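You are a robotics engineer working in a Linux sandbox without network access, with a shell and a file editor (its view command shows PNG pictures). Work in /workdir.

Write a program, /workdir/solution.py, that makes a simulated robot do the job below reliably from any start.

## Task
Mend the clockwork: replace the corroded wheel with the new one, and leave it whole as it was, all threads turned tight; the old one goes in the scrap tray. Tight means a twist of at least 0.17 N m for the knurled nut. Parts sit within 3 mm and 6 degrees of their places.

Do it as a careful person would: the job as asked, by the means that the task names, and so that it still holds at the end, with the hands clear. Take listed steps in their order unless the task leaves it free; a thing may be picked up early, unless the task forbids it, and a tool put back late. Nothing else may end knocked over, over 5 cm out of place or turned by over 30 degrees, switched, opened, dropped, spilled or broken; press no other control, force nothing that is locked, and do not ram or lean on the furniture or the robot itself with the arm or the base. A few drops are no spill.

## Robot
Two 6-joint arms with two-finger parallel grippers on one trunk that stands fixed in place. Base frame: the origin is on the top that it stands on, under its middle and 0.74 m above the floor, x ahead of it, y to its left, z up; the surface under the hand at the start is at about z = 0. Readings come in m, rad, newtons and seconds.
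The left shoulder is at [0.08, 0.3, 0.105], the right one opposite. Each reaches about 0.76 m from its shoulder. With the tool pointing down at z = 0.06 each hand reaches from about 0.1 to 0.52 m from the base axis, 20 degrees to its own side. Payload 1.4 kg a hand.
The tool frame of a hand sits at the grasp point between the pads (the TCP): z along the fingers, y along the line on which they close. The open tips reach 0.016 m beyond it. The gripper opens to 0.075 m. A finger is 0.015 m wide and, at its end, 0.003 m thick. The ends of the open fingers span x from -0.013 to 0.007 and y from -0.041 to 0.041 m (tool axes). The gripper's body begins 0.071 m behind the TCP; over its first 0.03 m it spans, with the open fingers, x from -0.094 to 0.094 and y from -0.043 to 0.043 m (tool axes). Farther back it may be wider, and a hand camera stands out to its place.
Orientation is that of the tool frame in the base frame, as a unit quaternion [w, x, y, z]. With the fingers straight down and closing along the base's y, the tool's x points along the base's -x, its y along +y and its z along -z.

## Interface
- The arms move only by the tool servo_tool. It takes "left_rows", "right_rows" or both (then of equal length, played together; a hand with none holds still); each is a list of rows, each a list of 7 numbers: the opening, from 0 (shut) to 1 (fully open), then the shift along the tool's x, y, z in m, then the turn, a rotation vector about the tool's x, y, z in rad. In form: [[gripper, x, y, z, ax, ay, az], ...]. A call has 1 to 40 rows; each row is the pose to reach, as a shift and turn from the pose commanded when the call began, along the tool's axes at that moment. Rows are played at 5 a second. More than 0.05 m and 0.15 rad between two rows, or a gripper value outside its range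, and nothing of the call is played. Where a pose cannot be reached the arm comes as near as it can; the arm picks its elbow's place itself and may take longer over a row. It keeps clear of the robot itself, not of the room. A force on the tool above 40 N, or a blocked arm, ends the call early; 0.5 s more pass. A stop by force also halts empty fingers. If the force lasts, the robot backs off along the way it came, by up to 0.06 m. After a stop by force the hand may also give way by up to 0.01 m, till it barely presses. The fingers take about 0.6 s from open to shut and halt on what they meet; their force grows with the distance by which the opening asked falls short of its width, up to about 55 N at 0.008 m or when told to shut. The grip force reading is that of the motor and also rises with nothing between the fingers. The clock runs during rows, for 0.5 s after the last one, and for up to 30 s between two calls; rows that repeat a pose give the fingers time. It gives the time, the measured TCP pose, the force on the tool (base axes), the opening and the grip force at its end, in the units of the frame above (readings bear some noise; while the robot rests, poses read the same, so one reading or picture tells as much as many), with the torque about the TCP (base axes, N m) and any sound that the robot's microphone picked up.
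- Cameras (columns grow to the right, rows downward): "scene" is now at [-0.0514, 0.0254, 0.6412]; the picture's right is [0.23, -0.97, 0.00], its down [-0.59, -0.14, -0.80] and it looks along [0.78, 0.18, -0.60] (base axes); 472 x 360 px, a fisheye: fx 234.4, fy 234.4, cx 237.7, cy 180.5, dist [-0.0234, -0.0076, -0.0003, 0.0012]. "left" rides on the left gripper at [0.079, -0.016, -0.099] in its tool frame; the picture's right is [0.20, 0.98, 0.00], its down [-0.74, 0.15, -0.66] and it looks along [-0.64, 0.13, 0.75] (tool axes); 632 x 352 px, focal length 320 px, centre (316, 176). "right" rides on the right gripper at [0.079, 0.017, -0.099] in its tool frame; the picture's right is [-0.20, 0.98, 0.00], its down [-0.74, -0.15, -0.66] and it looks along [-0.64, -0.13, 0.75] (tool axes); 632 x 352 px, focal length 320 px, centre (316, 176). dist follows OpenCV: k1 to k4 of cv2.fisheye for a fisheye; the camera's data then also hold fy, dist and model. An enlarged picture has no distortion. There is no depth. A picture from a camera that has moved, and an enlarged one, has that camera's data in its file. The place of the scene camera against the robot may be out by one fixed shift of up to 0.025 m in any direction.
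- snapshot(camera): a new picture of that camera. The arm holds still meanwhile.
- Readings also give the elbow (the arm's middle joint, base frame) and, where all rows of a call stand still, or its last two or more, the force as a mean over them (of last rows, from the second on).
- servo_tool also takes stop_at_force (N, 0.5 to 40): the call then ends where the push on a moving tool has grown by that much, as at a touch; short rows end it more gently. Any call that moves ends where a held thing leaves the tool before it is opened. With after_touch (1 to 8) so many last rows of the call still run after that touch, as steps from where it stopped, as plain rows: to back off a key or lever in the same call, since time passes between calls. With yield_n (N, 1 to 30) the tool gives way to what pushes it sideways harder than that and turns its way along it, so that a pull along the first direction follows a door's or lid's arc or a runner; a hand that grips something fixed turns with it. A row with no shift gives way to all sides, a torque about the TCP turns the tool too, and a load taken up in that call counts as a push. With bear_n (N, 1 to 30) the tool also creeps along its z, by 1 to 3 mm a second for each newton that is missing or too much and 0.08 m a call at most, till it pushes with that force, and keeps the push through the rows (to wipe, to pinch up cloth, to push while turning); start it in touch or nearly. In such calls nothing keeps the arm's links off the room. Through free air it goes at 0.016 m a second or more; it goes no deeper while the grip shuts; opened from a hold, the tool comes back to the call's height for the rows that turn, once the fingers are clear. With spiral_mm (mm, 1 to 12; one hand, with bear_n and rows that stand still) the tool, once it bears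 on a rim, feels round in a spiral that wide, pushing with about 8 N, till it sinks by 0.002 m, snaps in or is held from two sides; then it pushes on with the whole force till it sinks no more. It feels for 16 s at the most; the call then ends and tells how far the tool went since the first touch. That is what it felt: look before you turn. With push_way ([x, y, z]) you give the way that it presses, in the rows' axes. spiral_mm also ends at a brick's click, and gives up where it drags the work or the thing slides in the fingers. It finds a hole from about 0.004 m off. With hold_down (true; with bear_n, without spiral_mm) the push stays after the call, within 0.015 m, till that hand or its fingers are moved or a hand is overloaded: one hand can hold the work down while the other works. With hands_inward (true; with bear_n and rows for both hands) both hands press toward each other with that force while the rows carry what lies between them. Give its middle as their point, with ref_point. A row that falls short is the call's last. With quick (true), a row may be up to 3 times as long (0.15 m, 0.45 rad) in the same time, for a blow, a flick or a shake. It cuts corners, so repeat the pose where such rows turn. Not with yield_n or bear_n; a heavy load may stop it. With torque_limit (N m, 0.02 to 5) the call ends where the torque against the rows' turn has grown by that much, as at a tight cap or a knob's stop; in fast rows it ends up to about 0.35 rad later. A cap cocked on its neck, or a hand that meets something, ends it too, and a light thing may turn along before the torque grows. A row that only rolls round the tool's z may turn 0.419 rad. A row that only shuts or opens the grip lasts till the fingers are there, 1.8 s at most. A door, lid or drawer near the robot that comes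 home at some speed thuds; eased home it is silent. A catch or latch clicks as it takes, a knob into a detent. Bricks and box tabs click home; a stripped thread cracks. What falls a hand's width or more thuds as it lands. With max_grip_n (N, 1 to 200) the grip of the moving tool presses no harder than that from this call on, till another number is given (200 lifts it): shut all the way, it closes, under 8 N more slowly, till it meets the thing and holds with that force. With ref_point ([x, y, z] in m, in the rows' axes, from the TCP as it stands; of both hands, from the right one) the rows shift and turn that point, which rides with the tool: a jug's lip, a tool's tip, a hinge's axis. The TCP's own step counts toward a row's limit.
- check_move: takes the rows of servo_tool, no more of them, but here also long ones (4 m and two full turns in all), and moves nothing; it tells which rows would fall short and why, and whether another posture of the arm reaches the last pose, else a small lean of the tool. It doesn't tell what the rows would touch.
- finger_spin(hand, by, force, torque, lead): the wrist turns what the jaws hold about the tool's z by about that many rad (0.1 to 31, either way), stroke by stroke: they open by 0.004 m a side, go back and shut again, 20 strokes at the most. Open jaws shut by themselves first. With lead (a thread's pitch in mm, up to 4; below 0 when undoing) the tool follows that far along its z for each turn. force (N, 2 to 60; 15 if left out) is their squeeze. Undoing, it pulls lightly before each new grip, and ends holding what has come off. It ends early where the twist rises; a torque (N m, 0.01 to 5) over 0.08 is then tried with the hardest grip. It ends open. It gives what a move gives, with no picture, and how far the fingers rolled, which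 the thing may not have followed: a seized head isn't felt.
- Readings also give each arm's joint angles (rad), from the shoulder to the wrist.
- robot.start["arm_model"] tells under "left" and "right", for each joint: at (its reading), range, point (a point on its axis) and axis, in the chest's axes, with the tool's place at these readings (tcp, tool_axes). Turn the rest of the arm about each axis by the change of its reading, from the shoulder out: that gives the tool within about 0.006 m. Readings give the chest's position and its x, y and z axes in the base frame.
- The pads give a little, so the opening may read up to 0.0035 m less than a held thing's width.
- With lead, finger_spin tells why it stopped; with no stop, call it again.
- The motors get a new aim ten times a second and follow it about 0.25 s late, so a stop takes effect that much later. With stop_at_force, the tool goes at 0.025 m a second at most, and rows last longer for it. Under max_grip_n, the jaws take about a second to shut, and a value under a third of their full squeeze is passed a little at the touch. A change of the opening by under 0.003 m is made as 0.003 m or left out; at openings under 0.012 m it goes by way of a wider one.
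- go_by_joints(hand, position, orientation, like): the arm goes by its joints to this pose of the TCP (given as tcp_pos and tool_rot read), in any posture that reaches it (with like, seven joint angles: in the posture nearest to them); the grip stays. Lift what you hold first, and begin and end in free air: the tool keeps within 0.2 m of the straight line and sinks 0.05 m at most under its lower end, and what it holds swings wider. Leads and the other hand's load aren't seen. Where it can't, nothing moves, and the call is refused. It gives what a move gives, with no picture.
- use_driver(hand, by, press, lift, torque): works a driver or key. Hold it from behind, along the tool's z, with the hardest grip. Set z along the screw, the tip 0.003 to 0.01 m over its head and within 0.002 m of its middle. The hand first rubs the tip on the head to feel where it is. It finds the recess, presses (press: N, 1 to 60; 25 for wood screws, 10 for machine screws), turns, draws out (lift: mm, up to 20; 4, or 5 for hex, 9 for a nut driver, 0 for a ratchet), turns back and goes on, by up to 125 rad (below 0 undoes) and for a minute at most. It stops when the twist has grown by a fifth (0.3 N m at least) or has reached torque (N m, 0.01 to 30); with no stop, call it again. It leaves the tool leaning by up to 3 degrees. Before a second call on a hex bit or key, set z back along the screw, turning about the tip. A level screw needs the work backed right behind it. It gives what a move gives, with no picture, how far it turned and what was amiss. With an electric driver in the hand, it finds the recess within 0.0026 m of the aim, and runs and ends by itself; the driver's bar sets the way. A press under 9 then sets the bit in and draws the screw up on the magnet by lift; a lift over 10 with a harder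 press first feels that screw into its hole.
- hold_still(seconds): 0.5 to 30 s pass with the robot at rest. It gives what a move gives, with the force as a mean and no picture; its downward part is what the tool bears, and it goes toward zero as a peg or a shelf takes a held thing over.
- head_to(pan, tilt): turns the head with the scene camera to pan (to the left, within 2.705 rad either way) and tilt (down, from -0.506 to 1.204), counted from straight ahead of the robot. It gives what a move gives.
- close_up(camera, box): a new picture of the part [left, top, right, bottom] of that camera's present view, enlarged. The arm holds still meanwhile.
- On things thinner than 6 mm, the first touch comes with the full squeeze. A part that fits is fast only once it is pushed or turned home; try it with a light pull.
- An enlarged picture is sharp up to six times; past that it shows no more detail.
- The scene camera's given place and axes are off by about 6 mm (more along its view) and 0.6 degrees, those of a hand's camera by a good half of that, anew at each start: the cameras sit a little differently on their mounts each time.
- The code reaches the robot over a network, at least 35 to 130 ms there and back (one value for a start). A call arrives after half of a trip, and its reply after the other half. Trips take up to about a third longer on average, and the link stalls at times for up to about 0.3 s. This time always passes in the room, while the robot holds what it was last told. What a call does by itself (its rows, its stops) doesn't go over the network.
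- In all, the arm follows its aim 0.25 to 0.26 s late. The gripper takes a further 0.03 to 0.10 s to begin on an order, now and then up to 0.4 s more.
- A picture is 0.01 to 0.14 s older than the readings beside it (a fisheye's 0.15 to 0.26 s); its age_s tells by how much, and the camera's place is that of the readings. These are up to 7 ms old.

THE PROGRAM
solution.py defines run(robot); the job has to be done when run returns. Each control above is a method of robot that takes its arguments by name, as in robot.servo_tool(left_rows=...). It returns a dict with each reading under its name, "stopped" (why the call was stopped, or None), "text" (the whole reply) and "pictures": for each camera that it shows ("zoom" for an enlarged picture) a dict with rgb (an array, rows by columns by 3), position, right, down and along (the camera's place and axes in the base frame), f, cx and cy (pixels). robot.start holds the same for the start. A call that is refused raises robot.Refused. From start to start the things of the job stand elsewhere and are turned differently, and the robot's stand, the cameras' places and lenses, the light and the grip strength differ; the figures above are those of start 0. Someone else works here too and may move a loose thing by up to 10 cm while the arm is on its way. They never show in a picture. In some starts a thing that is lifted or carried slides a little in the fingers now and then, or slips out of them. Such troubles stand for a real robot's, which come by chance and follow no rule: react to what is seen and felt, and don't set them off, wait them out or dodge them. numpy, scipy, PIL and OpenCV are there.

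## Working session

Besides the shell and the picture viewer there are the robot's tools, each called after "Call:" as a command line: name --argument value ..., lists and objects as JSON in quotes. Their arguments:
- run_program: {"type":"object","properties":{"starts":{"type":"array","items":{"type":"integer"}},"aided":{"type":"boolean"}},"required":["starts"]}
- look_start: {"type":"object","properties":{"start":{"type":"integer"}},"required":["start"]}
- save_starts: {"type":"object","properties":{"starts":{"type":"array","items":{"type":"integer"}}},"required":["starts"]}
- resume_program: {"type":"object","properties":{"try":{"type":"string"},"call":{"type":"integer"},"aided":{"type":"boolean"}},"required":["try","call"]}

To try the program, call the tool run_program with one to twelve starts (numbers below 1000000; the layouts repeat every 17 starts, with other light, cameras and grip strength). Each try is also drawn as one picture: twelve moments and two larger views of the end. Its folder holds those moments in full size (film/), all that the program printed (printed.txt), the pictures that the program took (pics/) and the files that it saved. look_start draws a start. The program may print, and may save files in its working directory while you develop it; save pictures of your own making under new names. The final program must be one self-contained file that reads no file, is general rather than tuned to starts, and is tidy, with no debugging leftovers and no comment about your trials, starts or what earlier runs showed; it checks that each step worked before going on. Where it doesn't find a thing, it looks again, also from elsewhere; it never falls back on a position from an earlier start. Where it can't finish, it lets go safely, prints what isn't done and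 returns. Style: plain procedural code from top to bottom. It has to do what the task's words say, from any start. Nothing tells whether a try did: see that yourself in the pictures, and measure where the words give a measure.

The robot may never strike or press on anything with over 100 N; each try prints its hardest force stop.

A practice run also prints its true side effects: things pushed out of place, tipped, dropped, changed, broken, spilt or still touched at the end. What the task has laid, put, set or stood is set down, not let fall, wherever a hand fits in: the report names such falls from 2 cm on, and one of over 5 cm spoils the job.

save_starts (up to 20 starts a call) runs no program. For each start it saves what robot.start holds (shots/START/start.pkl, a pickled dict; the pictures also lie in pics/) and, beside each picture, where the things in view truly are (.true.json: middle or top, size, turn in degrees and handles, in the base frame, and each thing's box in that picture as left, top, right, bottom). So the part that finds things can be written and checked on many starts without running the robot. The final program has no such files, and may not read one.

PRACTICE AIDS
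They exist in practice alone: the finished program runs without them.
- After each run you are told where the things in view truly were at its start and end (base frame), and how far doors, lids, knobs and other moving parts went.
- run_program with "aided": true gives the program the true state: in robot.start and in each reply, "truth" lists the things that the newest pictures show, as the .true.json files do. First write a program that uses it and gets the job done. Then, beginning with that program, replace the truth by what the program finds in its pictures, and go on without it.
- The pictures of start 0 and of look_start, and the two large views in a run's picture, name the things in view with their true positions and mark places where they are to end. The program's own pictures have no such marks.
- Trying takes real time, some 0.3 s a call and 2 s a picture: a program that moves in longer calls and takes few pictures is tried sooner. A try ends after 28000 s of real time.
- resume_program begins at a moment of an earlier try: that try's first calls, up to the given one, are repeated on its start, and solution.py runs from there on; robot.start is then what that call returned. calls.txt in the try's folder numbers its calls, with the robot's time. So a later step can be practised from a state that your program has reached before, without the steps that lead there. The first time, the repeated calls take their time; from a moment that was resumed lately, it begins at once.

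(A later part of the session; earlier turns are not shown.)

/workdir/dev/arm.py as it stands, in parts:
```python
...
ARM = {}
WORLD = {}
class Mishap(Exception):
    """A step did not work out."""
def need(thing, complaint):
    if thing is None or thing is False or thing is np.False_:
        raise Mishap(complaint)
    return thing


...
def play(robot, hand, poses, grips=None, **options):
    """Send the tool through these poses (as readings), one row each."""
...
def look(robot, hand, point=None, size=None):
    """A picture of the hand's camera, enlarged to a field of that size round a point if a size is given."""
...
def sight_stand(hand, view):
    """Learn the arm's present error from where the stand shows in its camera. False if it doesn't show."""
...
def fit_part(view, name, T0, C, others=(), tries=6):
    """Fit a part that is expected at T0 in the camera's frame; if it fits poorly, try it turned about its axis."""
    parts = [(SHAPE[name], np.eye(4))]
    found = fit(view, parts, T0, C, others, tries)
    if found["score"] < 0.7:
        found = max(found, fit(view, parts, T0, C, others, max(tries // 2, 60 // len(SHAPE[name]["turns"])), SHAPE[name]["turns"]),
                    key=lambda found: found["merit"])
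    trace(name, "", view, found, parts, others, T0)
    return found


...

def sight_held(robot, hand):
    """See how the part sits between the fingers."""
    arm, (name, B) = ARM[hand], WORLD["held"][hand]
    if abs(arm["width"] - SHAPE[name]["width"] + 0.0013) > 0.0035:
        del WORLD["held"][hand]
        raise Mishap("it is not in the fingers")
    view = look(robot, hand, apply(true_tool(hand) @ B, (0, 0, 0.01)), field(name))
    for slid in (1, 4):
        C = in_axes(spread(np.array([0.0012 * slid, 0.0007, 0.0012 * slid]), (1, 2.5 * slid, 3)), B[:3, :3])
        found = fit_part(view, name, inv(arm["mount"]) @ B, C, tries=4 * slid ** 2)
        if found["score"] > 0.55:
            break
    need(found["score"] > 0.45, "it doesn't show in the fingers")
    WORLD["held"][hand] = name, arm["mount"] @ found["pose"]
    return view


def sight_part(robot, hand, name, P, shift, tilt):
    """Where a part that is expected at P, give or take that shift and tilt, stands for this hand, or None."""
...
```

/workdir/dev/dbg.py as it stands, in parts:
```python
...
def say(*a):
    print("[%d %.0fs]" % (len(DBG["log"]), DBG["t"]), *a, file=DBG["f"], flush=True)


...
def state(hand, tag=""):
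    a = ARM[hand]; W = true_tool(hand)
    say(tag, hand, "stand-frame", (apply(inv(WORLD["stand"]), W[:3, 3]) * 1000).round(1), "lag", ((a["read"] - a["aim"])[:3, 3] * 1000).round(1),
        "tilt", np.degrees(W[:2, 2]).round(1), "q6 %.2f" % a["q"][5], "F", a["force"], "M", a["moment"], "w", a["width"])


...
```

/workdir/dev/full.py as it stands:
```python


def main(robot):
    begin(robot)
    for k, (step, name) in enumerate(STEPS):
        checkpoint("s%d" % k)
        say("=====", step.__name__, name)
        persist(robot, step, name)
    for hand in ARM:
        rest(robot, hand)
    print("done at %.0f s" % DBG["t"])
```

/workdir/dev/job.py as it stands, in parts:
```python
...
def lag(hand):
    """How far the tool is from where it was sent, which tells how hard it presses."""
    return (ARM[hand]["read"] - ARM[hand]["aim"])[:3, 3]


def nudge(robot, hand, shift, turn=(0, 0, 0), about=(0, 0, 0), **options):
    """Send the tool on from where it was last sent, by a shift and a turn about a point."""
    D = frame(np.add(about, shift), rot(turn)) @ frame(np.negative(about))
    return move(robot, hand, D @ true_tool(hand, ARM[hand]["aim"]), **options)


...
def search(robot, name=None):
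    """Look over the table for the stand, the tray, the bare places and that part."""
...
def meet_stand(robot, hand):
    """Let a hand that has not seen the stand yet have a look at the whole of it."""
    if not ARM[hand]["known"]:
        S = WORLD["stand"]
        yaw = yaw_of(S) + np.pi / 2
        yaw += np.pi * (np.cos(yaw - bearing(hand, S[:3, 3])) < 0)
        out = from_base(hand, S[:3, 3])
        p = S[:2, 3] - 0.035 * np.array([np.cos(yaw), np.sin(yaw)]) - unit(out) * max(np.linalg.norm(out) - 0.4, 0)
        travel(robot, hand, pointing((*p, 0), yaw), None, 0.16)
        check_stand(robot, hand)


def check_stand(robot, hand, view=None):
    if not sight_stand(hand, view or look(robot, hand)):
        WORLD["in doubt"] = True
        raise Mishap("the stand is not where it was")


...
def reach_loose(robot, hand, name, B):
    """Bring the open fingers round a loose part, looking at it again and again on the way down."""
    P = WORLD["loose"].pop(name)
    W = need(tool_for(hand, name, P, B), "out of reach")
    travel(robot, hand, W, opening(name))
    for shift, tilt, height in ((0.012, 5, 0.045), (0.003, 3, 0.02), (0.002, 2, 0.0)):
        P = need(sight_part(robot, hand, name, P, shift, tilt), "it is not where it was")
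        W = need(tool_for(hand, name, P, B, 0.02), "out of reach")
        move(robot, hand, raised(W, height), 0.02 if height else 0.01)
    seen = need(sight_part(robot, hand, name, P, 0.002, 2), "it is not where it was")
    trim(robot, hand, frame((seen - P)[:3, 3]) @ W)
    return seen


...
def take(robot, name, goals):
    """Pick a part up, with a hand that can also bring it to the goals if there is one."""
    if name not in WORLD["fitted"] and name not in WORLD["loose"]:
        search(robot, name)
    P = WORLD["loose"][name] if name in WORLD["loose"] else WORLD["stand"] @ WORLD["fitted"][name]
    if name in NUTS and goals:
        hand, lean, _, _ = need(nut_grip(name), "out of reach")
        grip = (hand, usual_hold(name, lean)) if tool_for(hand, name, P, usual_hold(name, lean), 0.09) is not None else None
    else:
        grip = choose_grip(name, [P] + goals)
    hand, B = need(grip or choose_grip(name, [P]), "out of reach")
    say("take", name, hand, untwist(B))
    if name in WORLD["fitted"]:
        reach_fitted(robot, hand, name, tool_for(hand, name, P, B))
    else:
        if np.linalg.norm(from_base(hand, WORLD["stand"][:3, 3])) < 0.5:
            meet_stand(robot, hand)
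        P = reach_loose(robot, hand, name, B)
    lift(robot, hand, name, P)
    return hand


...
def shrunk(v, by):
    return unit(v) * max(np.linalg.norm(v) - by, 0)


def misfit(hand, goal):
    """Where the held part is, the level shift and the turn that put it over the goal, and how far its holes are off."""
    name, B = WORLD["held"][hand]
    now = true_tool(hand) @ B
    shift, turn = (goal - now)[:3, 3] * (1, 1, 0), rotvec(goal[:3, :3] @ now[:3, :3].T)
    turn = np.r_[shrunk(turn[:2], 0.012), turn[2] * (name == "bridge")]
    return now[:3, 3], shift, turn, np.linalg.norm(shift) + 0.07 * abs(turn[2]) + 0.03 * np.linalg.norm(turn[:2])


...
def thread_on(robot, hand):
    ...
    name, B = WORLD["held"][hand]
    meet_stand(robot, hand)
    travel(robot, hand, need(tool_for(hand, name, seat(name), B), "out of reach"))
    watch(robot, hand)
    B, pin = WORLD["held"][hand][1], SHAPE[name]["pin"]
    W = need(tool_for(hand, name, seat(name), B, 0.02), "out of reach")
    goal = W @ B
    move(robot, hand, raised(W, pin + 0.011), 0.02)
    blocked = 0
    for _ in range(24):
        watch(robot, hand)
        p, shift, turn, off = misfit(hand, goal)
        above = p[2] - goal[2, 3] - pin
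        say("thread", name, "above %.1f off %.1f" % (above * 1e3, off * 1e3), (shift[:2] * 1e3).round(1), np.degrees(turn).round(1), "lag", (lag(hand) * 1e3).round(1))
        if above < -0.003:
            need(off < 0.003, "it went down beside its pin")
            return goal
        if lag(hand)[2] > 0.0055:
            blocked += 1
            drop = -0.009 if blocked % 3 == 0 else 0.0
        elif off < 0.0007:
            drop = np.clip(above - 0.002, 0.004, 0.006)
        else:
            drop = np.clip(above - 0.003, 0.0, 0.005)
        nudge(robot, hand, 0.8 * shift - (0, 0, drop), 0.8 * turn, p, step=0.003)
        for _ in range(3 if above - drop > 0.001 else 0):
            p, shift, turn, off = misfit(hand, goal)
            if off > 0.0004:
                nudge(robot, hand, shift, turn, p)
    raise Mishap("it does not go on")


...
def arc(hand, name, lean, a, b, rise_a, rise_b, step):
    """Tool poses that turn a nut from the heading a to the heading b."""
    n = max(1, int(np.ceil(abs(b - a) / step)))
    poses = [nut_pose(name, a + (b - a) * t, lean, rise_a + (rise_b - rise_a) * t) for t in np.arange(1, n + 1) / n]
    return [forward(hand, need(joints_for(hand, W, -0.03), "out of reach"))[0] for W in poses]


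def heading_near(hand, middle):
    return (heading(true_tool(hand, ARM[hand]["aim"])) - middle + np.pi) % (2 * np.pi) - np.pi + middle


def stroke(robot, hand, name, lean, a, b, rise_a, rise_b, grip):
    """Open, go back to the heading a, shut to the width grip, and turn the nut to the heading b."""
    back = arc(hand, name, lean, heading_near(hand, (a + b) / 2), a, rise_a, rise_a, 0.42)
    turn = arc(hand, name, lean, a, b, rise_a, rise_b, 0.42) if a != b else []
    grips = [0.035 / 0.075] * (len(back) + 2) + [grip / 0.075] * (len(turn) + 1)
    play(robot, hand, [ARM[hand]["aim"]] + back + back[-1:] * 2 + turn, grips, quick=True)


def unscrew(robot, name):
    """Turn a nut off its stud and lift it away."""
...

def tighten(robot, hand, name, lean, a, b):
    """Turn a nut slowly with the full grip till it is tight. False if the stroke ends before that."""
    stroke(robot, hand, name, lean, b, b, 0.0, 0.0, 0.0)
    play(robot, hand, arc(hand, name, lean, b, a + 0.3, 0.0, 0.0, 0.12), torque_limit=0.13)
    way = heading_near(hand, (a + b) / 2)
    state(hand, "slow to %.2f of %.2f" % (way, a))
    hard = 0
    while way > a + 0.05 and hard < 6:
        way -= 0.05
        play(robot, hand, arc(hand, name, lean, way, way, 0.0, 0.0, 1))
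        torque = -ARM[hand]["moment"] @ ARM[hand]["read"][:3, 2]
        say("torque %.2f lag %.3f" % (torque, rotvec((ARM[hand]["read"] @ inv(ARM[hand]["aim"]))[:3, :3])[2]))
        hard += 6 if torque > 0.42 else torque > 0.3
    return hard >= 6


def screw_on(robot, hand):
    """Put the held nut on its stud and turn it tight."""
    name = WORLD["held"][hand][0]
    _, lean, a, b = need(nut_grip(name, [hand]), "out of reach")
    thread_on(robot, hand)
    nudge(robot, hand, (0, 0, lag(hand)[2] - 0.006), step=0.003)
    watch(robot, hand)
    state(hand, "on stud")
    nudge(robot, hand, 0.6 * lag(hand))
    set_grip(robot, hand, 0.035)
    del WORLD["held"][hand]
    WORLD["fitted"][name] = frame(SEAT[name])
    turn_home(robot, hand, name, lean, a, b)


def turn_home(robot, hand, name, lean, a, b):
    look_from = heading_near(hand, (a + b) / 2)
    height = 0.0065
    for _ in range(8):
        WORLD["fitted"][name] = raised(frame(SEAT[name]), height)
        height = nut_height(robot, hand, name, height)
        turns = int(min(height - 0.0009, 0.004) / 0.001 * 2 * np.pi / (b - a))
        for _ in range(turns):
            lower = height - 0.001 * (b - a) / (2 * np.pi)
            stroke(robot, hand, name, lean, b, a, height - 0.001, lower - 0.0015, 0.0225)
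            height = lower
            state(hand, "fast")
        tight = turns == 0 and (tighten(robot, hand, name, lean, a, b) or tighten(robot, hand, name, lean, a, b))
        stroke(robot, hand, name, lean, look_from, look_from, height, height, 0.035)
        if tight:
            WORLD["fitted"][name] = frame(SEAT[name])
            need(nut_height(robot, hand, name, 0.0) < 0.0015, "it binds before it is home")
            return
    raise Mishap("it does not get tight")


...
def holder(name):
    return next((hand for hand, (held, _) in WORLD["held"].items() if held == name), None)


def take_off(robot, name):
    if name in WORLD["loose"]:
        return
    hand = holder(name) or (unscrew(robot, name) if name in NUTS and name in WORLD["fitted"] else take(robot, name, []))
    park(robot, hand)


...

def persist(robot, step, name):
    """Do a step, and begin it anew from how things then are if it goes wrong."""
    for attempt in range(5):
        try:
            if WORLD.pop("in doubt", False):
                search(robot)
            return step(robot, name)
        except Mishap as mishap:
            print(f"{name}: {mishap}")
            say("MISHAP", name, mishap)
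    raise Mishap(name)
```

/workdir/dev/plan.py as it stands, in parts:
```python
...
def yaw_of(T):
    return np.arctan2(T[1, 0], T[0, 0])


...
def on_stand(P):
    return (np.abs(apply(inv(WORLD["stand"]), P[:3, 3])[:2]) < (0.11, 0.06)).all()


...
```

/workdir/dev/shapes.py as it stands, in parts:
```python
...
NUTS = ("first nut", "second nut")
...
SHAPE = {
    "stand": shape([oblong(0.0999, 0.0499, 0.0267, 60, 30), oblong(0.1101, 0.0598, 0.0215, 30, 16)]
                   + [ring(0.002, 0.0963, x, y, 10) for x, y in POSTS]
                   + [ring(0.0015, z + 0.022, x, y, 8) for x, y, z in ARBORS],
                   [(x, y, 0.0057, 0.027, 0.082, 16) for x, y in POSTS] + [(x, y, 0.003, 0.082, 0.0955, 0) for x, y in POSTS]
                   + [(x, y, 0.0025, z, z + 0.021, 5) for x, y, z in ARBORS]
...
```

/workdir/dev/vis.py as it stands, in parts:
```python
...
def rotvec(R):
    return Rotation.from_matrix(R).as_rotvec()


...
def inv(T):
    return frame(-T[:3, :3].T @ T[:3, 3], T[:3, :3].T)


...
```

```bash
cd /workdir/dev; python3 - <<'E'
s=open('job.py').read()
def rep(a,b):
    global s
    assert s.count(a)==1,(s.count(a),a)
    s=s.replace(a,b)
rep('''    shift, turn = (goal - now)[:3, 3] * (1, 1, 0), rotvec(goal[:3, :3] @ now[:3, :3].T)
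    turn = np.r_[shrunk(turn[:2], 0.012), turn[2] * (name == "bridge")]
''','''    shift = (goal - now)[:3, 3] * (1, 1, 0)
    turn = np.r_[shrunk(np.cross(now[:3, 2], (0, 0, 1))[:2], 0.012), yaw_of(inv(now) @ goal) * (name == "bridge")]
''')
rep('''    blocked = 0
''','''    free, blocked = lag(hand)[2], 0
''')
rep('''        if lag(hand)[2] > 0.0055:
            blocked += 1
            drop = -0.009 if blocked % 3 == 0 else 0.0
        elif off < 0.0007:
''','''        if above < 0.001 and lag(hand)[2] > free + 0.0045:
            blocked += 1
            drop = -0.009 if blocked % 3 == 0 else 0.0
        elif off < 0.0009:
''')
rep('''        for _ in range(3 if above - drop > 0.001 else 0):
            p, shift, turn, off = misfit(hand, goal)
            if off > 0.0004:
                nudge(robot, hand, shift, turn, p)
''','''        for _ in range(4 if off > 0.0009 or above > drop else 0):
            p, shift, turn, off = misfit(hand, goal)
            if off > 0.0005 and np.linalg.norm(lag(hand)[:2]) < 0.007:
                nudge(robot, hand, shift, turn, p)
''')
rep('''    check_stand(robot, hand)
    P = need(sight_part(robot, hand, name, P, 0.002, 2), "it is not where it was put")
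''','''    WORLD["fitted"][name] = inv(WORLD["stand"]) @ P
    sight_stand(hand, look(robot, hand))
    del WORLD["fitted"][name]
    P = need(sight_part(robot, hand, name, P, 0.002, 2), "it is not where it was put")
''')
rep('''def tighten(robot, hand, name, lean, a, b):''','''def twist_felt(hand):
    return -ARM[hand]["moment"] @ ARM[hand]["read"][:3, 2]


def tighten(robot, hand, name, lean, a, b, up):''')
i,j=s.index('    stroke(robot, hand, name, lean, b, b, 0.0'),s.index('def screw_on')
s=s[:i]+'''    stroke(robot, hand, name, lean, b, b, up, up, 0.0)
    reply = play(robot, hand, arc(hand, name, lean, b, a + 0.3, up, up, 0.12), torque_limit=0.13)
    way, firm = heading_near(hand, (a + b) / 2), 0
    state(hand, "slow to %.2f of %.2f" % (way, a))
    while reply["stopped"] and way > a + 0.1:
        way -= 0.05 if twist_felt(hand) > 0.12 else 0.1
        play(robot, hand, arc(hand, name, lean, way, way, up, up, 1))
        say("torque %.2f lag %.3f" % (twist_felt(hand), rotvec((ARM[hand]["read"] @ inv(ARM[hand]["aim"]))[:3, :3])[2]))
        firm += twist_felt(hand) > 0.32
        if firm > 5 or firm > 1 and twist_felt(hand) > 0.42:
            return True
    return False


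'''+s[j:]
rep('''        for _ in range(turns):
            lower = height - 0.001 * (b - a) / (2 * np.pi)
            stroke(robot, hand, name, lean, b, a, height - 0.001, lower - 0.0015, 0.0225)
            height = lower
            state(hand, "fast")
        tight = turns == 0 and (tighten(robot, hand, name, lean, a, b) or tighten(robot, hand, name, lean, a, b))
        stroke(robot, hand, name, lean, look_from, look_from, height, height, 0.035)
''','''        sag = max(-lag(hand)[2], 0)
        for _ in range(turns):
            lower = height - 0.001 * (b - a) / (2 * np.pi)
            stroke(robot, hand, name, lean, b, a, height + sag - 0.001, lower + sag - 0.0015, 0.0225)
            height = lower
            state(hand, "fast")
        tight = height < 0.002 and any(tighten(robot, hand, name, lean, a, b, sag) for _ in range(3))
        stroke(robot, hand, name, lean, look_from, look_from, height + sag, height + sag, 0.035)
''')
rep('''    return next((hand for hand, (held, _) in WORLD["held"].items() if held == name), None)
''','''    return next((hand for hand, (held, _) in WORLD["held"].items() if held == name), None)
''')
rep('''    if name in WORLD["loose"]:
        return
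    hand = holder(name) or (unscrew(robot, name) if name in NUTS and name in WORLD["fitted"] else take(robot, name, []))
''','''    if name in WORLD["loose"] and not on_stand(WORLD["loose"][name]):
        return
    hand = holder(name) or (unscrew(robot, name) if name in NUTS and name in WORLD["fitted"] else take(robot, name, []))
''')
rep('''    if name not in WORLD["fitted"] and name not in WORLD["loose"]:
        search(robot, name)
    P = WORLD''','''    P = WORLD''')
rep('''            if WORLD.pop("in doubt", False):
                search(robot)
''','''            for hand in list(WORLD["held"]):
                if not gripping(hand):
                    del WORLD["held"][hand]
            lost = not (holder(name) or name in WORLD["fitted"] or name in WORLD["loose"])
            if WORLD.pop("in doubt", False) or lost:
                search(robot, name if lost else None)
''')
open('job.py','w').write(s)
s=open('arm.py').read()
rep('''    if abs(arm["width"] - SHAPE[name]["width"] + 0.0013) > 0.0035:
        del WORLD["held"][hand]
        raise Mishap("it is not in the fingers")
''','''    need(gripping(hand), "it is not in the fingers")
''')
rep('''def sight_held(''','''def gripping(hand):
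    return abs(ARM[hand]["width"] - SHAPE[WORLD["held"][hand][0]]["width"] + 0.0013) < 0.0035


def sight_held(''')
rep('''    if found["score"] < 0.7:
        found = max''','''    if found["score"] < 0.6:
        found = max''')
open('arm.py','w').write(s)
s=open('full.py').read()
s=s.replace('''        persist(robot, step, name)
''','''        try:
            persist(robot, step, name)
        except Mishap:
            print("GAVE UP", name); return
''')
open('full.py','w').write(s)
E
./mk full.py
```

```text
(no output)
```

Call:
run_program --starts '[34,36,47]'

```text
start 34: the program ran to its end; ended at 667 s after 611 calls; force stops 0; side effects: none; picture: runs/016_start34/film.png
truly, at the start (base frame, m): movement stand middle [0.226, 0.327, 0.048], turned -100.0 degrees; third wheel middle [0.227, 0.302, 0.059], turned -100.0 degrees; escape wheel middle [0.207, 0.276, 0.066], turned -100.0 degrees; new wheel middle [0.214, 0.09, 0.013], turned -42.0 degrees; dial bridge middle [0.226, 0.327, 0.09], turned -100.0 degrees; knurled nut middle [0.21, 0.24, 0.091], turned -100.0 degrees; corroded wheel middle [0.215, 0.338, 0.052], turned -100.0 degrees; movement scrap top [0.395, 0.48, 0.004], turned -90.0 degrees; card carrier middle [0.39, -0.31, 0.029], turned 0.0 degrees; lens board middle [0.3, -0.31, 0.037], turned 0.0 degrees; scrap tray middle [0.395, 0.48, 0.011], turned -90.0 degrees; eye hood middle [0.199, -0.31, 0.031], turned 0.0 degrees; leaflet middle [0.553, 0.096, 0.133], turned -96.0 degrees; slide rail middle [0.43, -0.595, 0.011], turned -90.0 degrees; peg board middle [0.23, 0.01, 0.012], turned -112.0 degrees; leaflet middle [0.604, -0.585, 0.133], turned -90.0 degrees
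truly, at the end (base frame, m): movement stand middle [0.258, 0.474, 0.048], turned -96.0 degrees; spring barrel middle [0.275, 0.512, 0.043], turned -96.0 degrees; third wheel middle [0.262, 0.45, 0.059], turned -96.0 degrees; escape wheel middle [0.243, 0.422, 0.066], turned -95.0 degrees; new wheel middle [0.248, 0.484, 0.052], turned 28.0 degrees; dial bridge middle [0.258, 0.473, 0.09], turned -97.0 degrees; knurled nut middle [0.249, 0.387, 0.092], turned -48.0 degrees; corroded wheel middle [0.397, 0.476, 0.017], turned -86.0 degrees; movement scrap top [0.395, 0.48, 0.004], turned -90.0 degrees; dividing fin middle [0.19, -0.45, 0.03], turned -90.0 degrees; eye hood middle [0.199, -0.31, 0.031], turned 0.0 degrees; scrap tray middle [0.395, 0.48, 0.011], turned -90.0 degrees; lens board middle [0.3, -0.31, 0.037], turned 0.0 degrees; peg board middle [0.23, 0.01, 0.012], turned -112.0 degrees; leaflet middle [0.553, 0.096, 0.133], turned -96.0 degrees; card carrier middle [0.39, -0.31, 0.029], turned 0.0 degrees
old wheel: the tray is not where it was
old wheel: the tray is not where it was
old wheel: the tray is not where it was
first nut: out of reach
first nut: the arm was stopped
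first nut: out of reach
first nut: the arm was stopped
second nut: out of reach
second nut: the arm was stopped
second nut: the stand is not where it was
second nut: it is nowhere to be seen
second nut: the arm was stopped
GAVE UP second nut

start 36: the program crashed; ended at 31 s after 38 calls; force stops 0; side effects: none; picture: runs/016_start36/film.png
truly, at the start (base frame, m): movement stand middle [0.387, 0.112, 0.048], turned -46.0 degrees; spring barrel middle [0.368, 0.149, 0.043], turned -46.0 degrees; third wheel middle [0.407, 0.099, 0.059], turned -46.0 degrees; escape wheel middle [0.417, 0.067, 0.066], turned -46.0 degrees; new wheel middle [0.081, -0.16, 0.013], turned -22.0 degrees; dial bridge middle [0.387, 0.112, 0.09], turned -46.0 degrees; knurled nut middle [0.326, 0.176, 0.091], turned -46.0 degrees; knurled nut middle [0.447, 0.048, 0.091], turned -46.0 degrees; corroded wheel middle [0.372, 0.11, 0.052], turned -46.0 degrees; movement scrap top [0.445, 0.43, 0.004], turned -90.0 degrees; lens board middle [0.35, -0.36, 0.037], turned 0.0 degrees; card carrier middle [0.44, -0.36, 0.029], turned 0.0 degrees; scrap tray middle [0.445, 0.43, 0.011], turned -90.0 degrees; eye hood middle [0.249, -0.36, 0.031], turned 0.0 degrees; leaflet middle [0.658, 0.199, 0.133], turned -93.0 degrees; peg board middle [0.209, -0.105, 0.012], turned -78.0 degrees
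truly, at the end (base frame, m): movement stand middle [0.387, 0.112, 0.048], turned -46.0 degrees; spring barrel middle [0.368, 0.149, 0.043], turned -46.0 degrees; escape wheel middle [0.417, 0.067, 0.066], turned -46.0 degrees; new wheel middle [0.081, -0.16, 0.013], turned -22.0 degrees; dial bridge middle [0.387, 0.112, 0.09], turned -46.0 degrees; knurled nut middle [0.326, 0.176, 0.091], turned -46.0 degrees; knurled nut middle [0.447, 0.048, 0.091], turned -46.0 degrees; corroded wheel middle [0.372, 0.11, 0.052], turned -46.0 degrees; movement scrap top [0.445, 0.43, 0.004], turned -90.0 degrees; dividing fin middle [0.24, -0.5, 0.03], turned -90.0 degrees; eye hood middle [0.249, -0.36, 0.031], turned 0.0 degrees; short candle cup middle [0.34, 0.615, 0.018], turned -90.0 degrees; lens board middle [0.35, -0.36, 0.037], turned 0.0 degrees; scrap tray middle [0.445, 0.43, 0.011], turned -90.0 degrees; dinner candle middle [0.45, 0.6, 0.038], turned -90.0 degrees; card carrier middle [0.44, -0.36, 0.029], turned 0.0 degrees
Traceback (most recent call last):
  File "solution.py", line 1396, in run
    main(Log(robot))
    ~~~~^^^^^^^^^^^^
  File "solution.py", line 1409, in main
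    begin(robot)
    ~~~~~^^^^^^^
  File "solution.py", line 1315, in begin
    search(robot, "new wheel")
    ~~~~~~^^^^^^^^^^^^^^^^^^^^
  File "solution.py", line 950, in search
    raise Mishap("it is nowhere to be seen")
<run_path>.Mishap: it is nowhere to be seen

start 47: the program crashed; ended at 320 s after 221 calls; force stops 0; side effects: none; picture: runs/016_start47/film.png
truly, at the start (base frame, m): movement stand middle [0.414, 0.149, 0.048], turned -88.0 degrees; spring barrel middle [0.425, 0.189, 0.043], turned -88.0 degrees; third wheel middle [0.421, 0.126, 0.059], turned -88.0 degrees; escape wheel middle [0.406, 0.095, 0.066], turned -88.0 degrees; new wheel middle [0.225, 0.278, 0.013], turned -77.0 degrees; dial bridge middle [0.414, 0.149, 0.09], turned -88.0 degrees; knurled nut middle [0.411, 0.237, 0.091], turned -88.0 degrees; knurled nut middle [0.416, 0.061, 0.091], turned -88.0 degrees; corroded wheel middle [0.401, 0.158, 0.052], turned -88.0 degrees; movement scrap top [0.445, 0.53, 0.004], turned -90.0 degrees; lens board middle [0.35, -0.26, 0.037], turned 0.0 degrees; card carrier middle [0.44, -0.26, 0.029], turned 0.0 degrees; eye hood middle [0.249, -0.26, 0.031], turned 0.0 degrees; dividing fin middle [0.24, -0.4, 0.03], turned -90.0 degrees; leaflet middle [0.639, 0.34, 0.133], turned -90.0 degrees; scrap tray middle [0.445, 0.53, 0.011], turned -90.0 degrees
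truly, at the end (base frame, m): movement stand middle [0.414, 0.149, 0.048], turned -88.0 degrees; spring barrel middle [0.425, 0.189, 0.043], turned -88.0 degrees; third wheel middle [0.303, 0.365, 0.013], turned -50.0 degrees; escape wheel middle [0.245, 0.075, 0.013], turned 159.0 degrees; new wheel middle [0.198, 0.367, 0.013], turned -77.0 degrees; dial bridge middle [0.235, 0.151, 0.008], turned -133.0 degrees; knurled nut middle [0.361, 0.318, 0.007], turned 166.0 degrees; knurled nut middle [0.302, 0.082, 0.007], turned -3.0 degrees; corroded wheel middle [0.447, 0.525, 0.017], turned -31.0 degrees; movement scrap top [0.445, 0.53, 0.004], turned -90.0 degrees; dividing fin middle [0.24, -0.4, 0.03], turned -90.0 degrees; eye hood middle [0.249, -0.26, 0.031], turned 0.0 degrees; scrap tray middle [0.445, 0.53, 0.011], turned -90.0 degrees; lens board middle [0.35, -0.26, 0.037], turned 0.0 degrees; drip pan middle [0.24, 0.711, 0.005], turned -90.0 degrees; short candle cup middle [0.34, 0.715, 0.018], turned -90.0 degrees
new wheel: it is not where it was
new wheel: it is not in the fingers
Traceback (most recent call last):
  File "solution.py", line 1396, in run
    main(Log(robot))
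    ~~~~^^^^^^^^^^^^
  File "solution.py", line 1414, in main
    persist(robot, step, name)
    ~~~~~~~^^^^^^^^^^^^^^^^^^^
  File "solution.py", line 1328, in persist
    return step(robot, name)
  File "solution.py", line 1302, in put_back
    (screw_on if name in NUTS else put_on)(robot, take(robot, name, [seat(name)]))
                                                  ~~~~^^^^^^^^^^^^^^^^^^^^^^^^^^^
  File "solution.py", line 1029, in take
    P = reach_loose(robot, hand, name, B)
  File "solution.py", line 993, in reach_loose
    travel(robot, hand, W, opening(name))
    ~~~~~~^^^^^^^^^^^^^^^^^^^^^^^^^^^^^^^
  File "solution.py", line 833, in travel
    swing(robot, hand, need(overhead(hand, W, z, 0.02), "out of reach"), width)
    ~~~~~^^^^^^^^^^^^^^^^^^^^^^^^^^^^^^^^^^^^^^^^^^^^^^^^^^^^^^^^^^^^^^^^^^^^^^
  File "solution.py", line 441, in swing
    reply = play(robot, hand, part, None if width is None else [width / 0.075] * len(part), quick=True)
  File "solution.py", line 405, in play
    reply = take_readings(robot.servo_tool(**{hand + "_rows": rows}, **options))
                          ~~~~~~~~~~~~~~~~^^^^^^^^^^^^^^^^^^^^^^^^^^^^^^^^^^^^^
  File "solution.py", line 1368, in g
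    t = time.time(); r = f(**k)
                         ~^^^^^
Refused: row 1 steps farther than a row can; nothing moved
```

```bash
cd /workdir/runs; ls -la --time-style=full-iso 016_start*/trace.txt 016_start*/v001.jpg | cut -c30-; grep -n "=====\|MISHAP\|STOPPED\|search\|tray\|seated\|set down" 016_start34/trace.txt | cut -c1-200
```

```text
5 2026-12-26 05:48:05.561847062 +0000 016_start34/trace.txt
5 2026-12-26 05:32:06.234265825 +0000 016_start34/v001.jpg
5 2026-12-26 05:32:48.998697343 +0000 016_start36/trace.txt
0 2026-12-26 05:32:05.953159160 +0000 016_start36/v001.jpg
6 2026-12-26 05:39:10.397332213 +0000 016_start47/trace.txt
7 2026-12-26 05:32:04.264510901 +0000 016_start47/v001.jpg
4:[15 9s] search new wheel [ 0.2234  0.086   0.0023 -0.1055  0.0989  0.8215] stand [ 0.2369  0.3247  0.     -0.     -0.     -1.7533] tray [0.4104 0.4808]
5:[15 9s] ===== take_off first nut
27:[46 98s] set down first nut [ 0.3673  0.3329  0.0024 -0.0122 -0.002   0.9112]
28:[46 98s] ===== take_off second nut
49:[76 175s] set down second nut [ 0.2888  0.151   0.0029  0.0004  0.0013 -0.1723]
50:[76 175s] ===== take_off bridge
61:[97 193s] set down bridge [ 0.3673  0.191   0.0012  0.0088 -0.0211 -1.9087]
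62:[97 193s] ===== take_off escape wheel
72:[116 210s] set down escape wheel [ 0.1623  0.1602  0.0017 -0.0209 -0.0023 -1.8842]
73:[116 210s] ===== take_off third wheel
83:[137 229s] set down third wheel [ 0.1043  0.1234  0.0023 -0.0189 -0.0012 -3.0735]
84:[137 229s] ===== throw_out old wheel
91:[153 243s] tray [0.4104 0.4808] None
93:[163 246s] MISHAP old wheel the tray is not where it was
94:[165 252s] tray [0.4104 0.4808] None
96:[175 255s] MISHAP old wheel the tray is not where it was
97:[177 261s] tray [0.4104 0.4808] None
99:[187 264s] MISHAP old wheel the tray is not where it was
100:[189 270s] tray [0.4104 0.48  ] [0.4096 0.4744]
104:[197 277s] set down old wheel [ 0.4094  0.474   0.0061  0.0016  0.0034 -1.5038]
105:[197 277s] ===== put_back new wheel
135:[247 312s] seated new wheel [ 0.1  0.1 -0.1] [0.  0.1]
136:[247 312s] ===== put_back third wheel
166:[290 342s] seated third wheel [0.4 0.1 0.1] [-0.1  0.5]
167:[290 342s] ===== put_back escape wheel
200:[342 377s] seated escape wheel [ 0.1 -0.2  0.4] [0.1 0.6]
201:[342 377s] ===== put_back bridge
231:[385 411s] seated bridge [ 0.6 -0.3 -0.3] [ 0.  -1.8]
232:[385 411s] ===== put_back first nut
278:[447 495s] MISHAP first nut out of reach
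280:[448 496s] STOPPED servo_tool stopped in row 2 (left hand): the held thing left the tool; the commanded pose is now the measured one
282:[448 496s] MISHAP first nut the arm was stopped
301:[474 520s] MISHAP first nut out of reach
303:[475 521s] STOPPED servo_tool stopped in row 2 (left hand): the held thing left the tool; the commanded pose is now the measured one
305:[475 521s] MISHAP first nut the arm was stopped
323:[502 544s] STOPPED servo_tool stopped in row 2 (left hand): the torque grew by the amount asked; the commanded pose is now the measured one
332:[508 549s] ===== put_back second nut
378:[570 632s] MISHAP second nut out of reach
380:[571 633s] STOPPED servo_tool stopped in row 2 (left hand): the held thing left the tool; the commanded pose is now the measured one
382:[571 633s] MISHAP second nut the arm was stopped
391:[586 645s] MISHAP second nut the stand is not where it was
398:[610 658s] MISHAP second nut it is nowhere to be seen
399:[611 667s] STOPPED servo_tool stopped in row 8 (left hand): the held thing left the tool; the commanded pose is now the measured one
401:[611 667s] MISHAP second nut the arm was stopped
```

View /workdir/runs/016_start34/film.png

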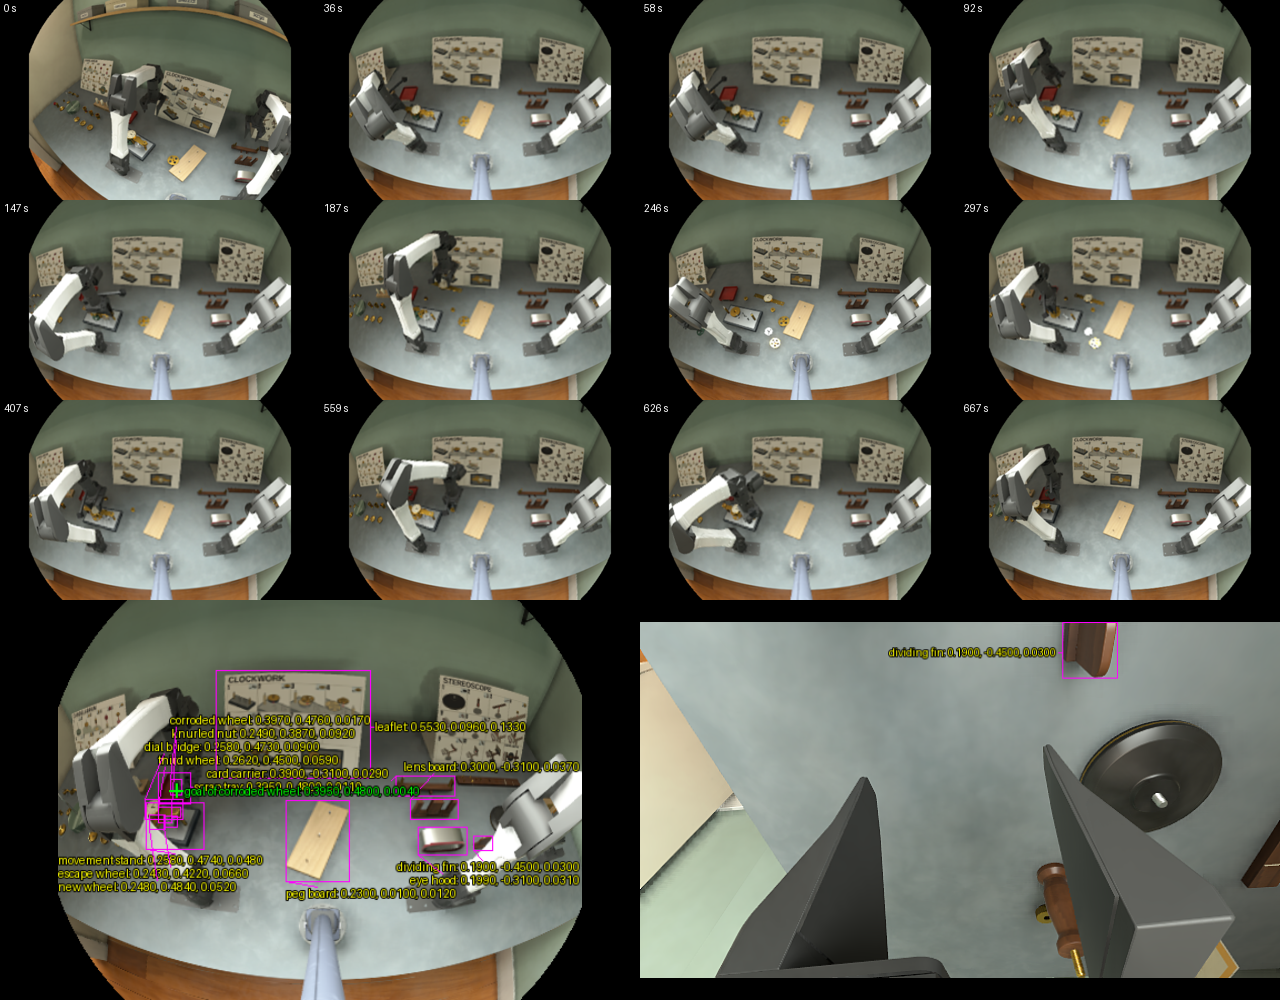

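```bash
cd /workdir/runs; sed -n '243,280p;296,301p;318,332p' 016_start34/trace.txt | cut -c1-175; echo; cat 016_start36/trace.txt | cut -c1-150; echo; tail -n 32 016_start47/trace.txt | cut -c1-170
```

```text
[405 426s] v138 stand left s 0.73 n 176 d [-0.2 -0.2  0. ] [0.  0.1 0.1]
[405 426s] thread first nut above 9.7 off 2.9 [-1.4  2.5] [ 0. -0. -0.] lag [ 1.3 -2.2 -1.3]
[411 430s] v139 first nut  s 0.75 n 54 d [ 0.1  0.  -0.1] [-0.1 -0.1 -0. ]
[412 430s] v140 stand left s 0.73 n 168 d [0.4 0.4 0.1] [ 0.  -0.  -0.2]
[412 430s] thread first nut above 4.2 off 1.0 [-0.2 -1. ] [ 0. -0. -0.] lag [-0.2 -2.4 -1.5]
[418 435s] v141 first nut  s 0.73 n 54 d [ 0. -0. -0.] [-0. -0. -0.]
[419 435s] v142 stand left s 0.73 n 169 d [-0.  -0.4 -0.1] [-0.1  0.   0.1]
[419 435s] thread first nut above 3.6 off 0.3 [ 0.2 -0.1] [ 0. -0. -0.] lag [ 0.8 -0.8 -0.8]
[421 436s] v143 first nut  s 0.78 n 54 d [-0.  0.  0.] [0. 0. 0.]
[422 436s] v144 stand left s 0.72 n 170 d [-0.4 -0.   0.1] [0.  0.1 0.1]
[422 436s] thread first nut above 1.3 off 0.0 [-0. -0.] [ 0.  0. -0.] lag [ 0.9 -0.5  0.9]
[424 438s] v145 first nut  s 0.74 n 54 d [ 0. -0. -0.] [-0. -0. -0.]
[425 438s] v146 stand left s 0.74 n 168 d [ 0.6  0.4 -0.1] [ 0.  -0.  -0.1]
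[425 438s] thread first nut above 1.1 off 0.3 [-0.3 -0.2] [-0.  0.  0.] lag [ 1.3 -1.   4.6]
[427 439s] v147 first nut  s 0.77 n 54 d [ 0.   0.  -0.2] [ 0.   0.9 -0. ]
[428 439s] v148 stand left s 0.73 n 170 d [-0.   0.1  0.1] [-0.  0.  0.]
[428 439s] thread first nut above -4.3 off 1.0 [0.9 0.4] [ 0. -0. -0.] lag [ 0.5 -1.3  3.6]
[430 440s] v149 first nut  s 0.73 n 54 d [-0.  0. -0.] [-0.   0.1  0. ]
[431 440s] v150 stand left s 0.74 n 170 d [ 0.  0. -0.] [-0.  0.  0.]
[431 440s] on stud left stand-frame [-86.7  -2.1 110.8] lag [ 0.6 -1.2  6. ] tilt [ 0.2 -0.1] q6 -0.04 F [0.5 1.  6. ] M [-0.23 -0.01  0.03] w 0.0235
[434 442s] v151 stand left s 0.63 n 232 d [-0.1 -0.2  0.5] [-0.  -0.1 -0.1]
[435 442s] v152 first nut  s 0.64 n 64 d [ 0.1 -0.1  0.4] [-0. -0.  0.]
[435 442s] nut [-0.1 -0.1  6.9]
[436 447s] fast left stand-frame [-91.3  -2.  108.8] lag [-1.2  1.6 -0.4] tilt [-0.5  0.6] q6 -1.83 F [-0.7 -0.5  0.2] M [ 0.02 -0.16  0.07] w 0.0241
[437 453s] fast left stand-frame [-91.3  -2.5 108.9] lag [-1.7  1.8  0.2] tilt [-0.6  0.2] q6 -1.83 F [ 1.5  0.5 -1. ] M [ 0.08 -0.14  0.02] w 0.0241
[438 459s] fast left stand-frame [-90.8  -2.3 108. ] lag [-1.6  1.2  0.1] tilt [-0.2  0.4] q6 -1.83 F [2.9 0.6 2.6] M [-0.1   0.03  0.05] w 0.0239
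[439 464s] fast left stand-frame [-90.   -1.7 106.3] lag [-1.1  0.3 -1. ] tilt [-0.6  0.4] q6 -1.82 F [-3.1  0.8 -0.2] M [-0.01 -0.14  0.07] w 0.0241
[440 470s] fast left stand-frame [-90.   -1.8 106.1] lag [-1.2  0.3 -0.6] tilt [-0.6  0.1] q6 -1.83 F [2.5 4.4 1. ] M [-0.05  0.07  0.  ] w 0.0239
[441 476s] fast left stand-frame [-91.1  -2.2 106.3] lag [-1.4  1.5  0.3] tilt [-0.6  0.5] q6 -1.83 F [2.1 0.1 1.4] M [-0.04  0.05  0.05] w 0.0239
[443 478s] v153 stand left s 0.65 n 235 d [-0.4 -0.2 -0.2] [-0.   0.   0.2]
[444 478s] v154 first nut  s 0.75 n 64 d [ 0.1 -0.2  0.1] [ 0.1 -0.1 -0. ]
[444 478s] nut [-0.2 -0.   3.2]
[445 483s] fast left stand-frame [-90.   -2.1 105.5] lag [-1.5  0.3 -0. ] tilt [-0.4  0.2] q6 -1.83 F [2.5 0.  0.8] M [ 0.04 -0.12  0.04] w 0.0239
[446 489s] fast left stand-frame [-89.1  -1.1 104.4] lag [-0.6 -0.8 -0.5] tilt [-0.5 -0. ] q6 -1.83 F [2.3 0.5 1.1] M [-0.05 -0.01  0.07] w 0.0239
[447 495s] fast left stand-frame [-89.7  -1.2 103.3] lag [-0.6 -0.1 -1. ] tilt [-0.9  0. ] q6 -1.83 F [-2.1  0.5 -2.6] M [ 0.04 -0.14  0.05] w 0.0241
[447 495s] MISHAP first nut out of reach
[447 495s] take first nut left [-0.002   0.      0.0195 -0.     -3.1416 -0.    ]
[448 496s] STOPPED servo_tool stopped in row 2 (left hand): the held thing left the tool; the commanded pose is now the measured one
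[469 511s] on stud left stand-frame [-87.4  -2.3 106.3] lag [ 3.4  1.6 -2.3] tilt [-2.7 -1.7] q6 -0.02 F [ 3.4  1.7 -1.2] M [-0.11  0.15 -0.02] w 0.0235
[472 515s] v165 stand left s 0.52 n 233 d [-0.1  0.4 -0.2] [ 0.1 -0.1 -0.1]
[473 515s] v166 first nut  s 0.73 n 64 d [ 0.  -0.4 -4.9] [ 0.1 -0.3 -0. ]
[473 515s] nut [-0.4  0.1  1.6]
[474 520s] fast left stand-frame [-90.2  -1.9 106.2] lag [-1.3  0.5  0.9] tilt [-0.1 -0.2] q6 -1.83 F [ 1.4  0.8 -0.4] M [ 0.07 -0.07  0.17] w 0.0239
[474 520s] MISHAP first nut out of reach
[496 537s] v176 stand left s 0.72 n 168 d [-3.6  2.7 -7. ] [-0.1 -1.2 -0.4]
[496 537s] on stud left stand-frame [-87.2  -1.6 111.7] lag [ 2.6  0.6 -0.3] tilt [-0.9 -0.2] q6 -0.03 F [2.3 1.4 1.2] M [-0.21 -0.05 -0.04] w 0.0235
[499 540s] v177 stand left s 0.54 n 230 d [-0.2  0.4 -0.2] [0.1 0.1 0. ]
[500 540s] v178 first nut  s 0.72 n 64 d [ 0.  -0.4 -5.2] [ 0.1 -0.3 -0. ]
[500 540s] nut [-0.4  0.   1.3]
[502 544s] STOPPED servo_tool stopped in row 2 (left hand): the torque grew by the amount asked; the commanded pose is now the measured one
[502 544s] servo_tool stopped in row 2 (left hand): the torque grew by the amount asked; the commanded pose is now the measured one
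[502 544s] slow to 2.47 of -1.48 left stand-frame [-87.5   2.  105.1] lag [0. 0. 0.] tilt [-0.  -0.2] q6 1.71 F [ 0.   0.7 -0.1] M [ 0.04  0.02 -0.08] w 0.0235
[503 545s] torque 0.21 lag 0.046
[504 545s] torque 0.35 lag 0.055
[505 546s] torque 0.43 lag 0.056
[507 549s] v179 stand left s 0.66 n 238 d [-0.   0.   0.6] [ 0.  -0.3 -0.3]
[508 549s] v180 first nut  s 0.77 n 64 d [ 0.1 -0.2  0.5] [ 0.1 -0.1 -0. ]
[508 549s] nut [-0.2 -0.   0.5]
[508 549s] ===== put_back second nut

[13 9s] v001 head stand  s 0.63 n 954 d [10.4 17.4 22.2] [  -0.     0.3 -179.1]
[14 9s] v002 new wheel  s 0.34 n 250 d [-7.  -0.7  6.3] [ 1.5 -3.9 67. ]
[15 9s] v003 new wheel  s 0.90 n 253 d [-1.1  0.4  1.9] [-0.1 -0.1 68.4]
[16 9s] v004 new wheel  s 0.41 n 248 d [-20.8  -5.4  26.5] [-0.2  1.9 43. ]
[17 9s] v005 new wheel  s 0.22 n 249 d [ 0.5 -2.  -3.7] [ 2.1 -1.9 29.2]
[18 9s] v006 new wheel  s 0.23 n 252 d [-3.2 -1.9  5.3] [-1.  -7.8 24.7]
[19 9s] v007 new wheel  s 0.13 n 249 d [ 0.3  0.7 -2. ] [ 1.4  1.5 15. ]
[20 9s] v008 new wheel  s 0.24 n 246 d [ 1.5  0.7 -1.9] [ 1.4 -1.4  8.2]
[21 9s] v009 new wheel  s 0.18 n 247 d [ 1.7 -2.  -0.4] [-0.  -6.3 60. ]
[21 9s] search new wheel None stand [ 0.3842  0.1117  0.      0.      0.     -0.805 ] tray [0.4424 0.4304]
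[30 20s] v010 head stand  s 0.63 n 966 d [-0.   2.1  0.8] [  -0.     0.3 -179.1]
[31 20s] v011 new wheel  s 0.34 n 247 d [-6.6 -0.7  5.3] [ 2.6 -3.1 16.6]
[32 20s] v012 new wheel  s 0.90 n 253 d [0.7 0.3 0.7] [-0.1  0.  68.4]
[33 20s] v013 new wheel  s 0.40 n 249 d [-13.9  -5.   21.1] [ 2.4  0.5 43.7]
[34 20s] v014 new wheel  s 0.23 n 250 d [-0.7 -2.1  0.1] [ 5.6 -1.  46.8]
[35 20s] v015 new wheel  s 0.26 n 251 d [-2.  -2.5  4.8] [-5.8 -1.6 45.1]
[36 20s] v016 new wheel  s 0.13 n 248 d [ 0.   0.2 -2.5] [ 0.5  0.4 51.5]
[37 20s] v017 new wheel  s 0.18 n 246 d [ 0.5  0.2 -0.9] [ 4.4 -4.4 82.8]
[38 20s] v018 new wheel  s 0.18 n 244 d [ 2.2 -2.9 -1.2] [-1.8 -4.  60.8]
[38 20s] search new wheel None stand [ 0.3832  0.1113  0.      0.      0.     -0.8054] tray [0.4415 0.43  ]

[161 267s] v036 stand left s 0.70 n 599 d [-0.6  0.4  0.3] [0.  0.  0.1]
[163 268s] v037 stand left s 0.70 n 593 d [ 0.2  0.3 -1. ] [ 0. -0.  0.]
[166 272s] shut on old wheel left stand-frame [-10.2 -12.6  66.9] lag [ 2.4 -3.3 -5.1] tilt [ 1.  -0.8] q6 0.00 F [ 0.4 -1.2  3.5] M [0.07 0.08 0.  ] w 0.0126
[168 273s] v038 old wheel  s 0.71 n 176 d [-0.8  0.   0.3] [ 0.5 -0.5  3.5]
[172 278s] tray [0.4456 0.528 ] [0.44   0.5224]
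[174 280s] v039 old wheel  s 0.76 n 176 d [ 0.1  0.1 -0.1] [-0.  -0.2  0.3]
[176 283s] down left stand-frame [-377.2   40.8   31.8] lag [1.1 0.1 4.2] tilt [1.7 0.8] q6 0.01 F [7.4 5.2 6.2] M [-0.05  0.11 -0.03] w 0.0128
[177 284s] down left stand-frame [-377.5   40.7   31.2] lag [1.1 0.3 6.7] tilt [1.7 0.8] q6 0.01 F [1.4 1.1 8.7] M [-0.05  0.04 -0.01] w 0.0128
[181 287s] v040 old wheel  s 0.90 n 222 d [-1.1 -1.   1.4] [-0.8  1.5  0.2]
[181 287s] set down old wheel [ 0.4402  0.5227  0.0049  0.0076  0.0095 -0.5361]
[181 287s] ===== put_back new wheel
[181 287s] take new wheel left [-0.002   0.      0.0295 -0.     -3.1416 -0.    ]
[184 292s] v041 new wheel  s 0.86 n 251 d [-1.6  1.3  2. ] [0.7 0.8 0.1]
[186 294s] v042 new wheel  s 0.03 n 243 d [-1.2  2.5 -0.5] [-1.9  0.4 81.2]
[186 294s] MISHAP new wheel it is not where it was
[197 299s] v043 head stand  s 0.70 n 573 d [-0.9  2.1  0.1] [ -0.    0.8 179.9]
[198 299s] v044 new wheel  s 0.67 n 247 d [ 0.9 -0.6 -0.4] [-0.  -0.3 12.3]
[198 299s] search new wheel [ 0.1953  0.3618 -0.0004 -0.0004 -0.006   0.2148] stand [ 0.4115  0.1439  0.      0.      0.     -1.5433] tray [0.4456 0.528 ]
[198 299s] take new wheel left [-0.002   0.      0.0295 -0.     -3.1416 -0.    ]
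[200 305s] v045 new wheel  s 0.92 n 252 d [-2.9  4.3  2.9] [0.6 1.  0.5]
[202 307s] v046 new wheel  s 0.92 n 243 d [ 0.6 -0.5 -0.1] [ 0.  0. -0.]
[203 308s] servo_tool left hand out of reach, approached as far as the arm can: row 1 (row 1: the arm would meet the robot's body; short by 0.004 m and 0.0 rad)
[204 308s] v047 new wheel  s 0.91 n 235 d [-0.1  0.9 -0.3] [0.  0.  0.1]
[205 310s] servo_tool left hand out of reach, approached as far as the arm can: row 1 (row 1: the arm would meet the robot's body; short by 0.007 m and 0.0 rad)
[206 310s] v048 new wheel  s 0.91 n 234 d [ 0.  -0.3  0.1] [ 0. -0.  0.]
[207 311s] shut on new wheel left stand-frame [-225.9 -215.    56.2] lag [-0.1 -0.9 24.6] tilt [-0.4  0.1] q6 -0.01 F [-0.4  0.1 -0.2] M [ 0.01 -0.02 -0.01] w 0.0
[208 312s] MISHAP new wheel it is not in the fingers
[210 314s] servo_tool left hand out of reach, approached as far as the arm can: row 1 (row 1: joint 4 at its end (1 is at the shoulder); short by 0.011 m and 0.052 rad)
[219 316s] v049 head stand  s 0.71 n 573 d [-0.8  2.1 -0.1] [ -0.1   0.8 180. ]
[220 316s] v050 new wheel  s 0.66 n 248 d [0.5 0.4 0.3] [-0.1 -0.4 12.3]
[220 316s] search new wheel [ 0.1949  0.3612  0.0003 -0.0014 -0.0064  0.2151] stand [ 0.4116  0.1439  0.      0.      0.     -1.5422] tray [0.4456 0.528 ]
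[220 316s] take new wheel left [-0.002   0.      0.0295 -0.     -3.1416 -0.    ]
```

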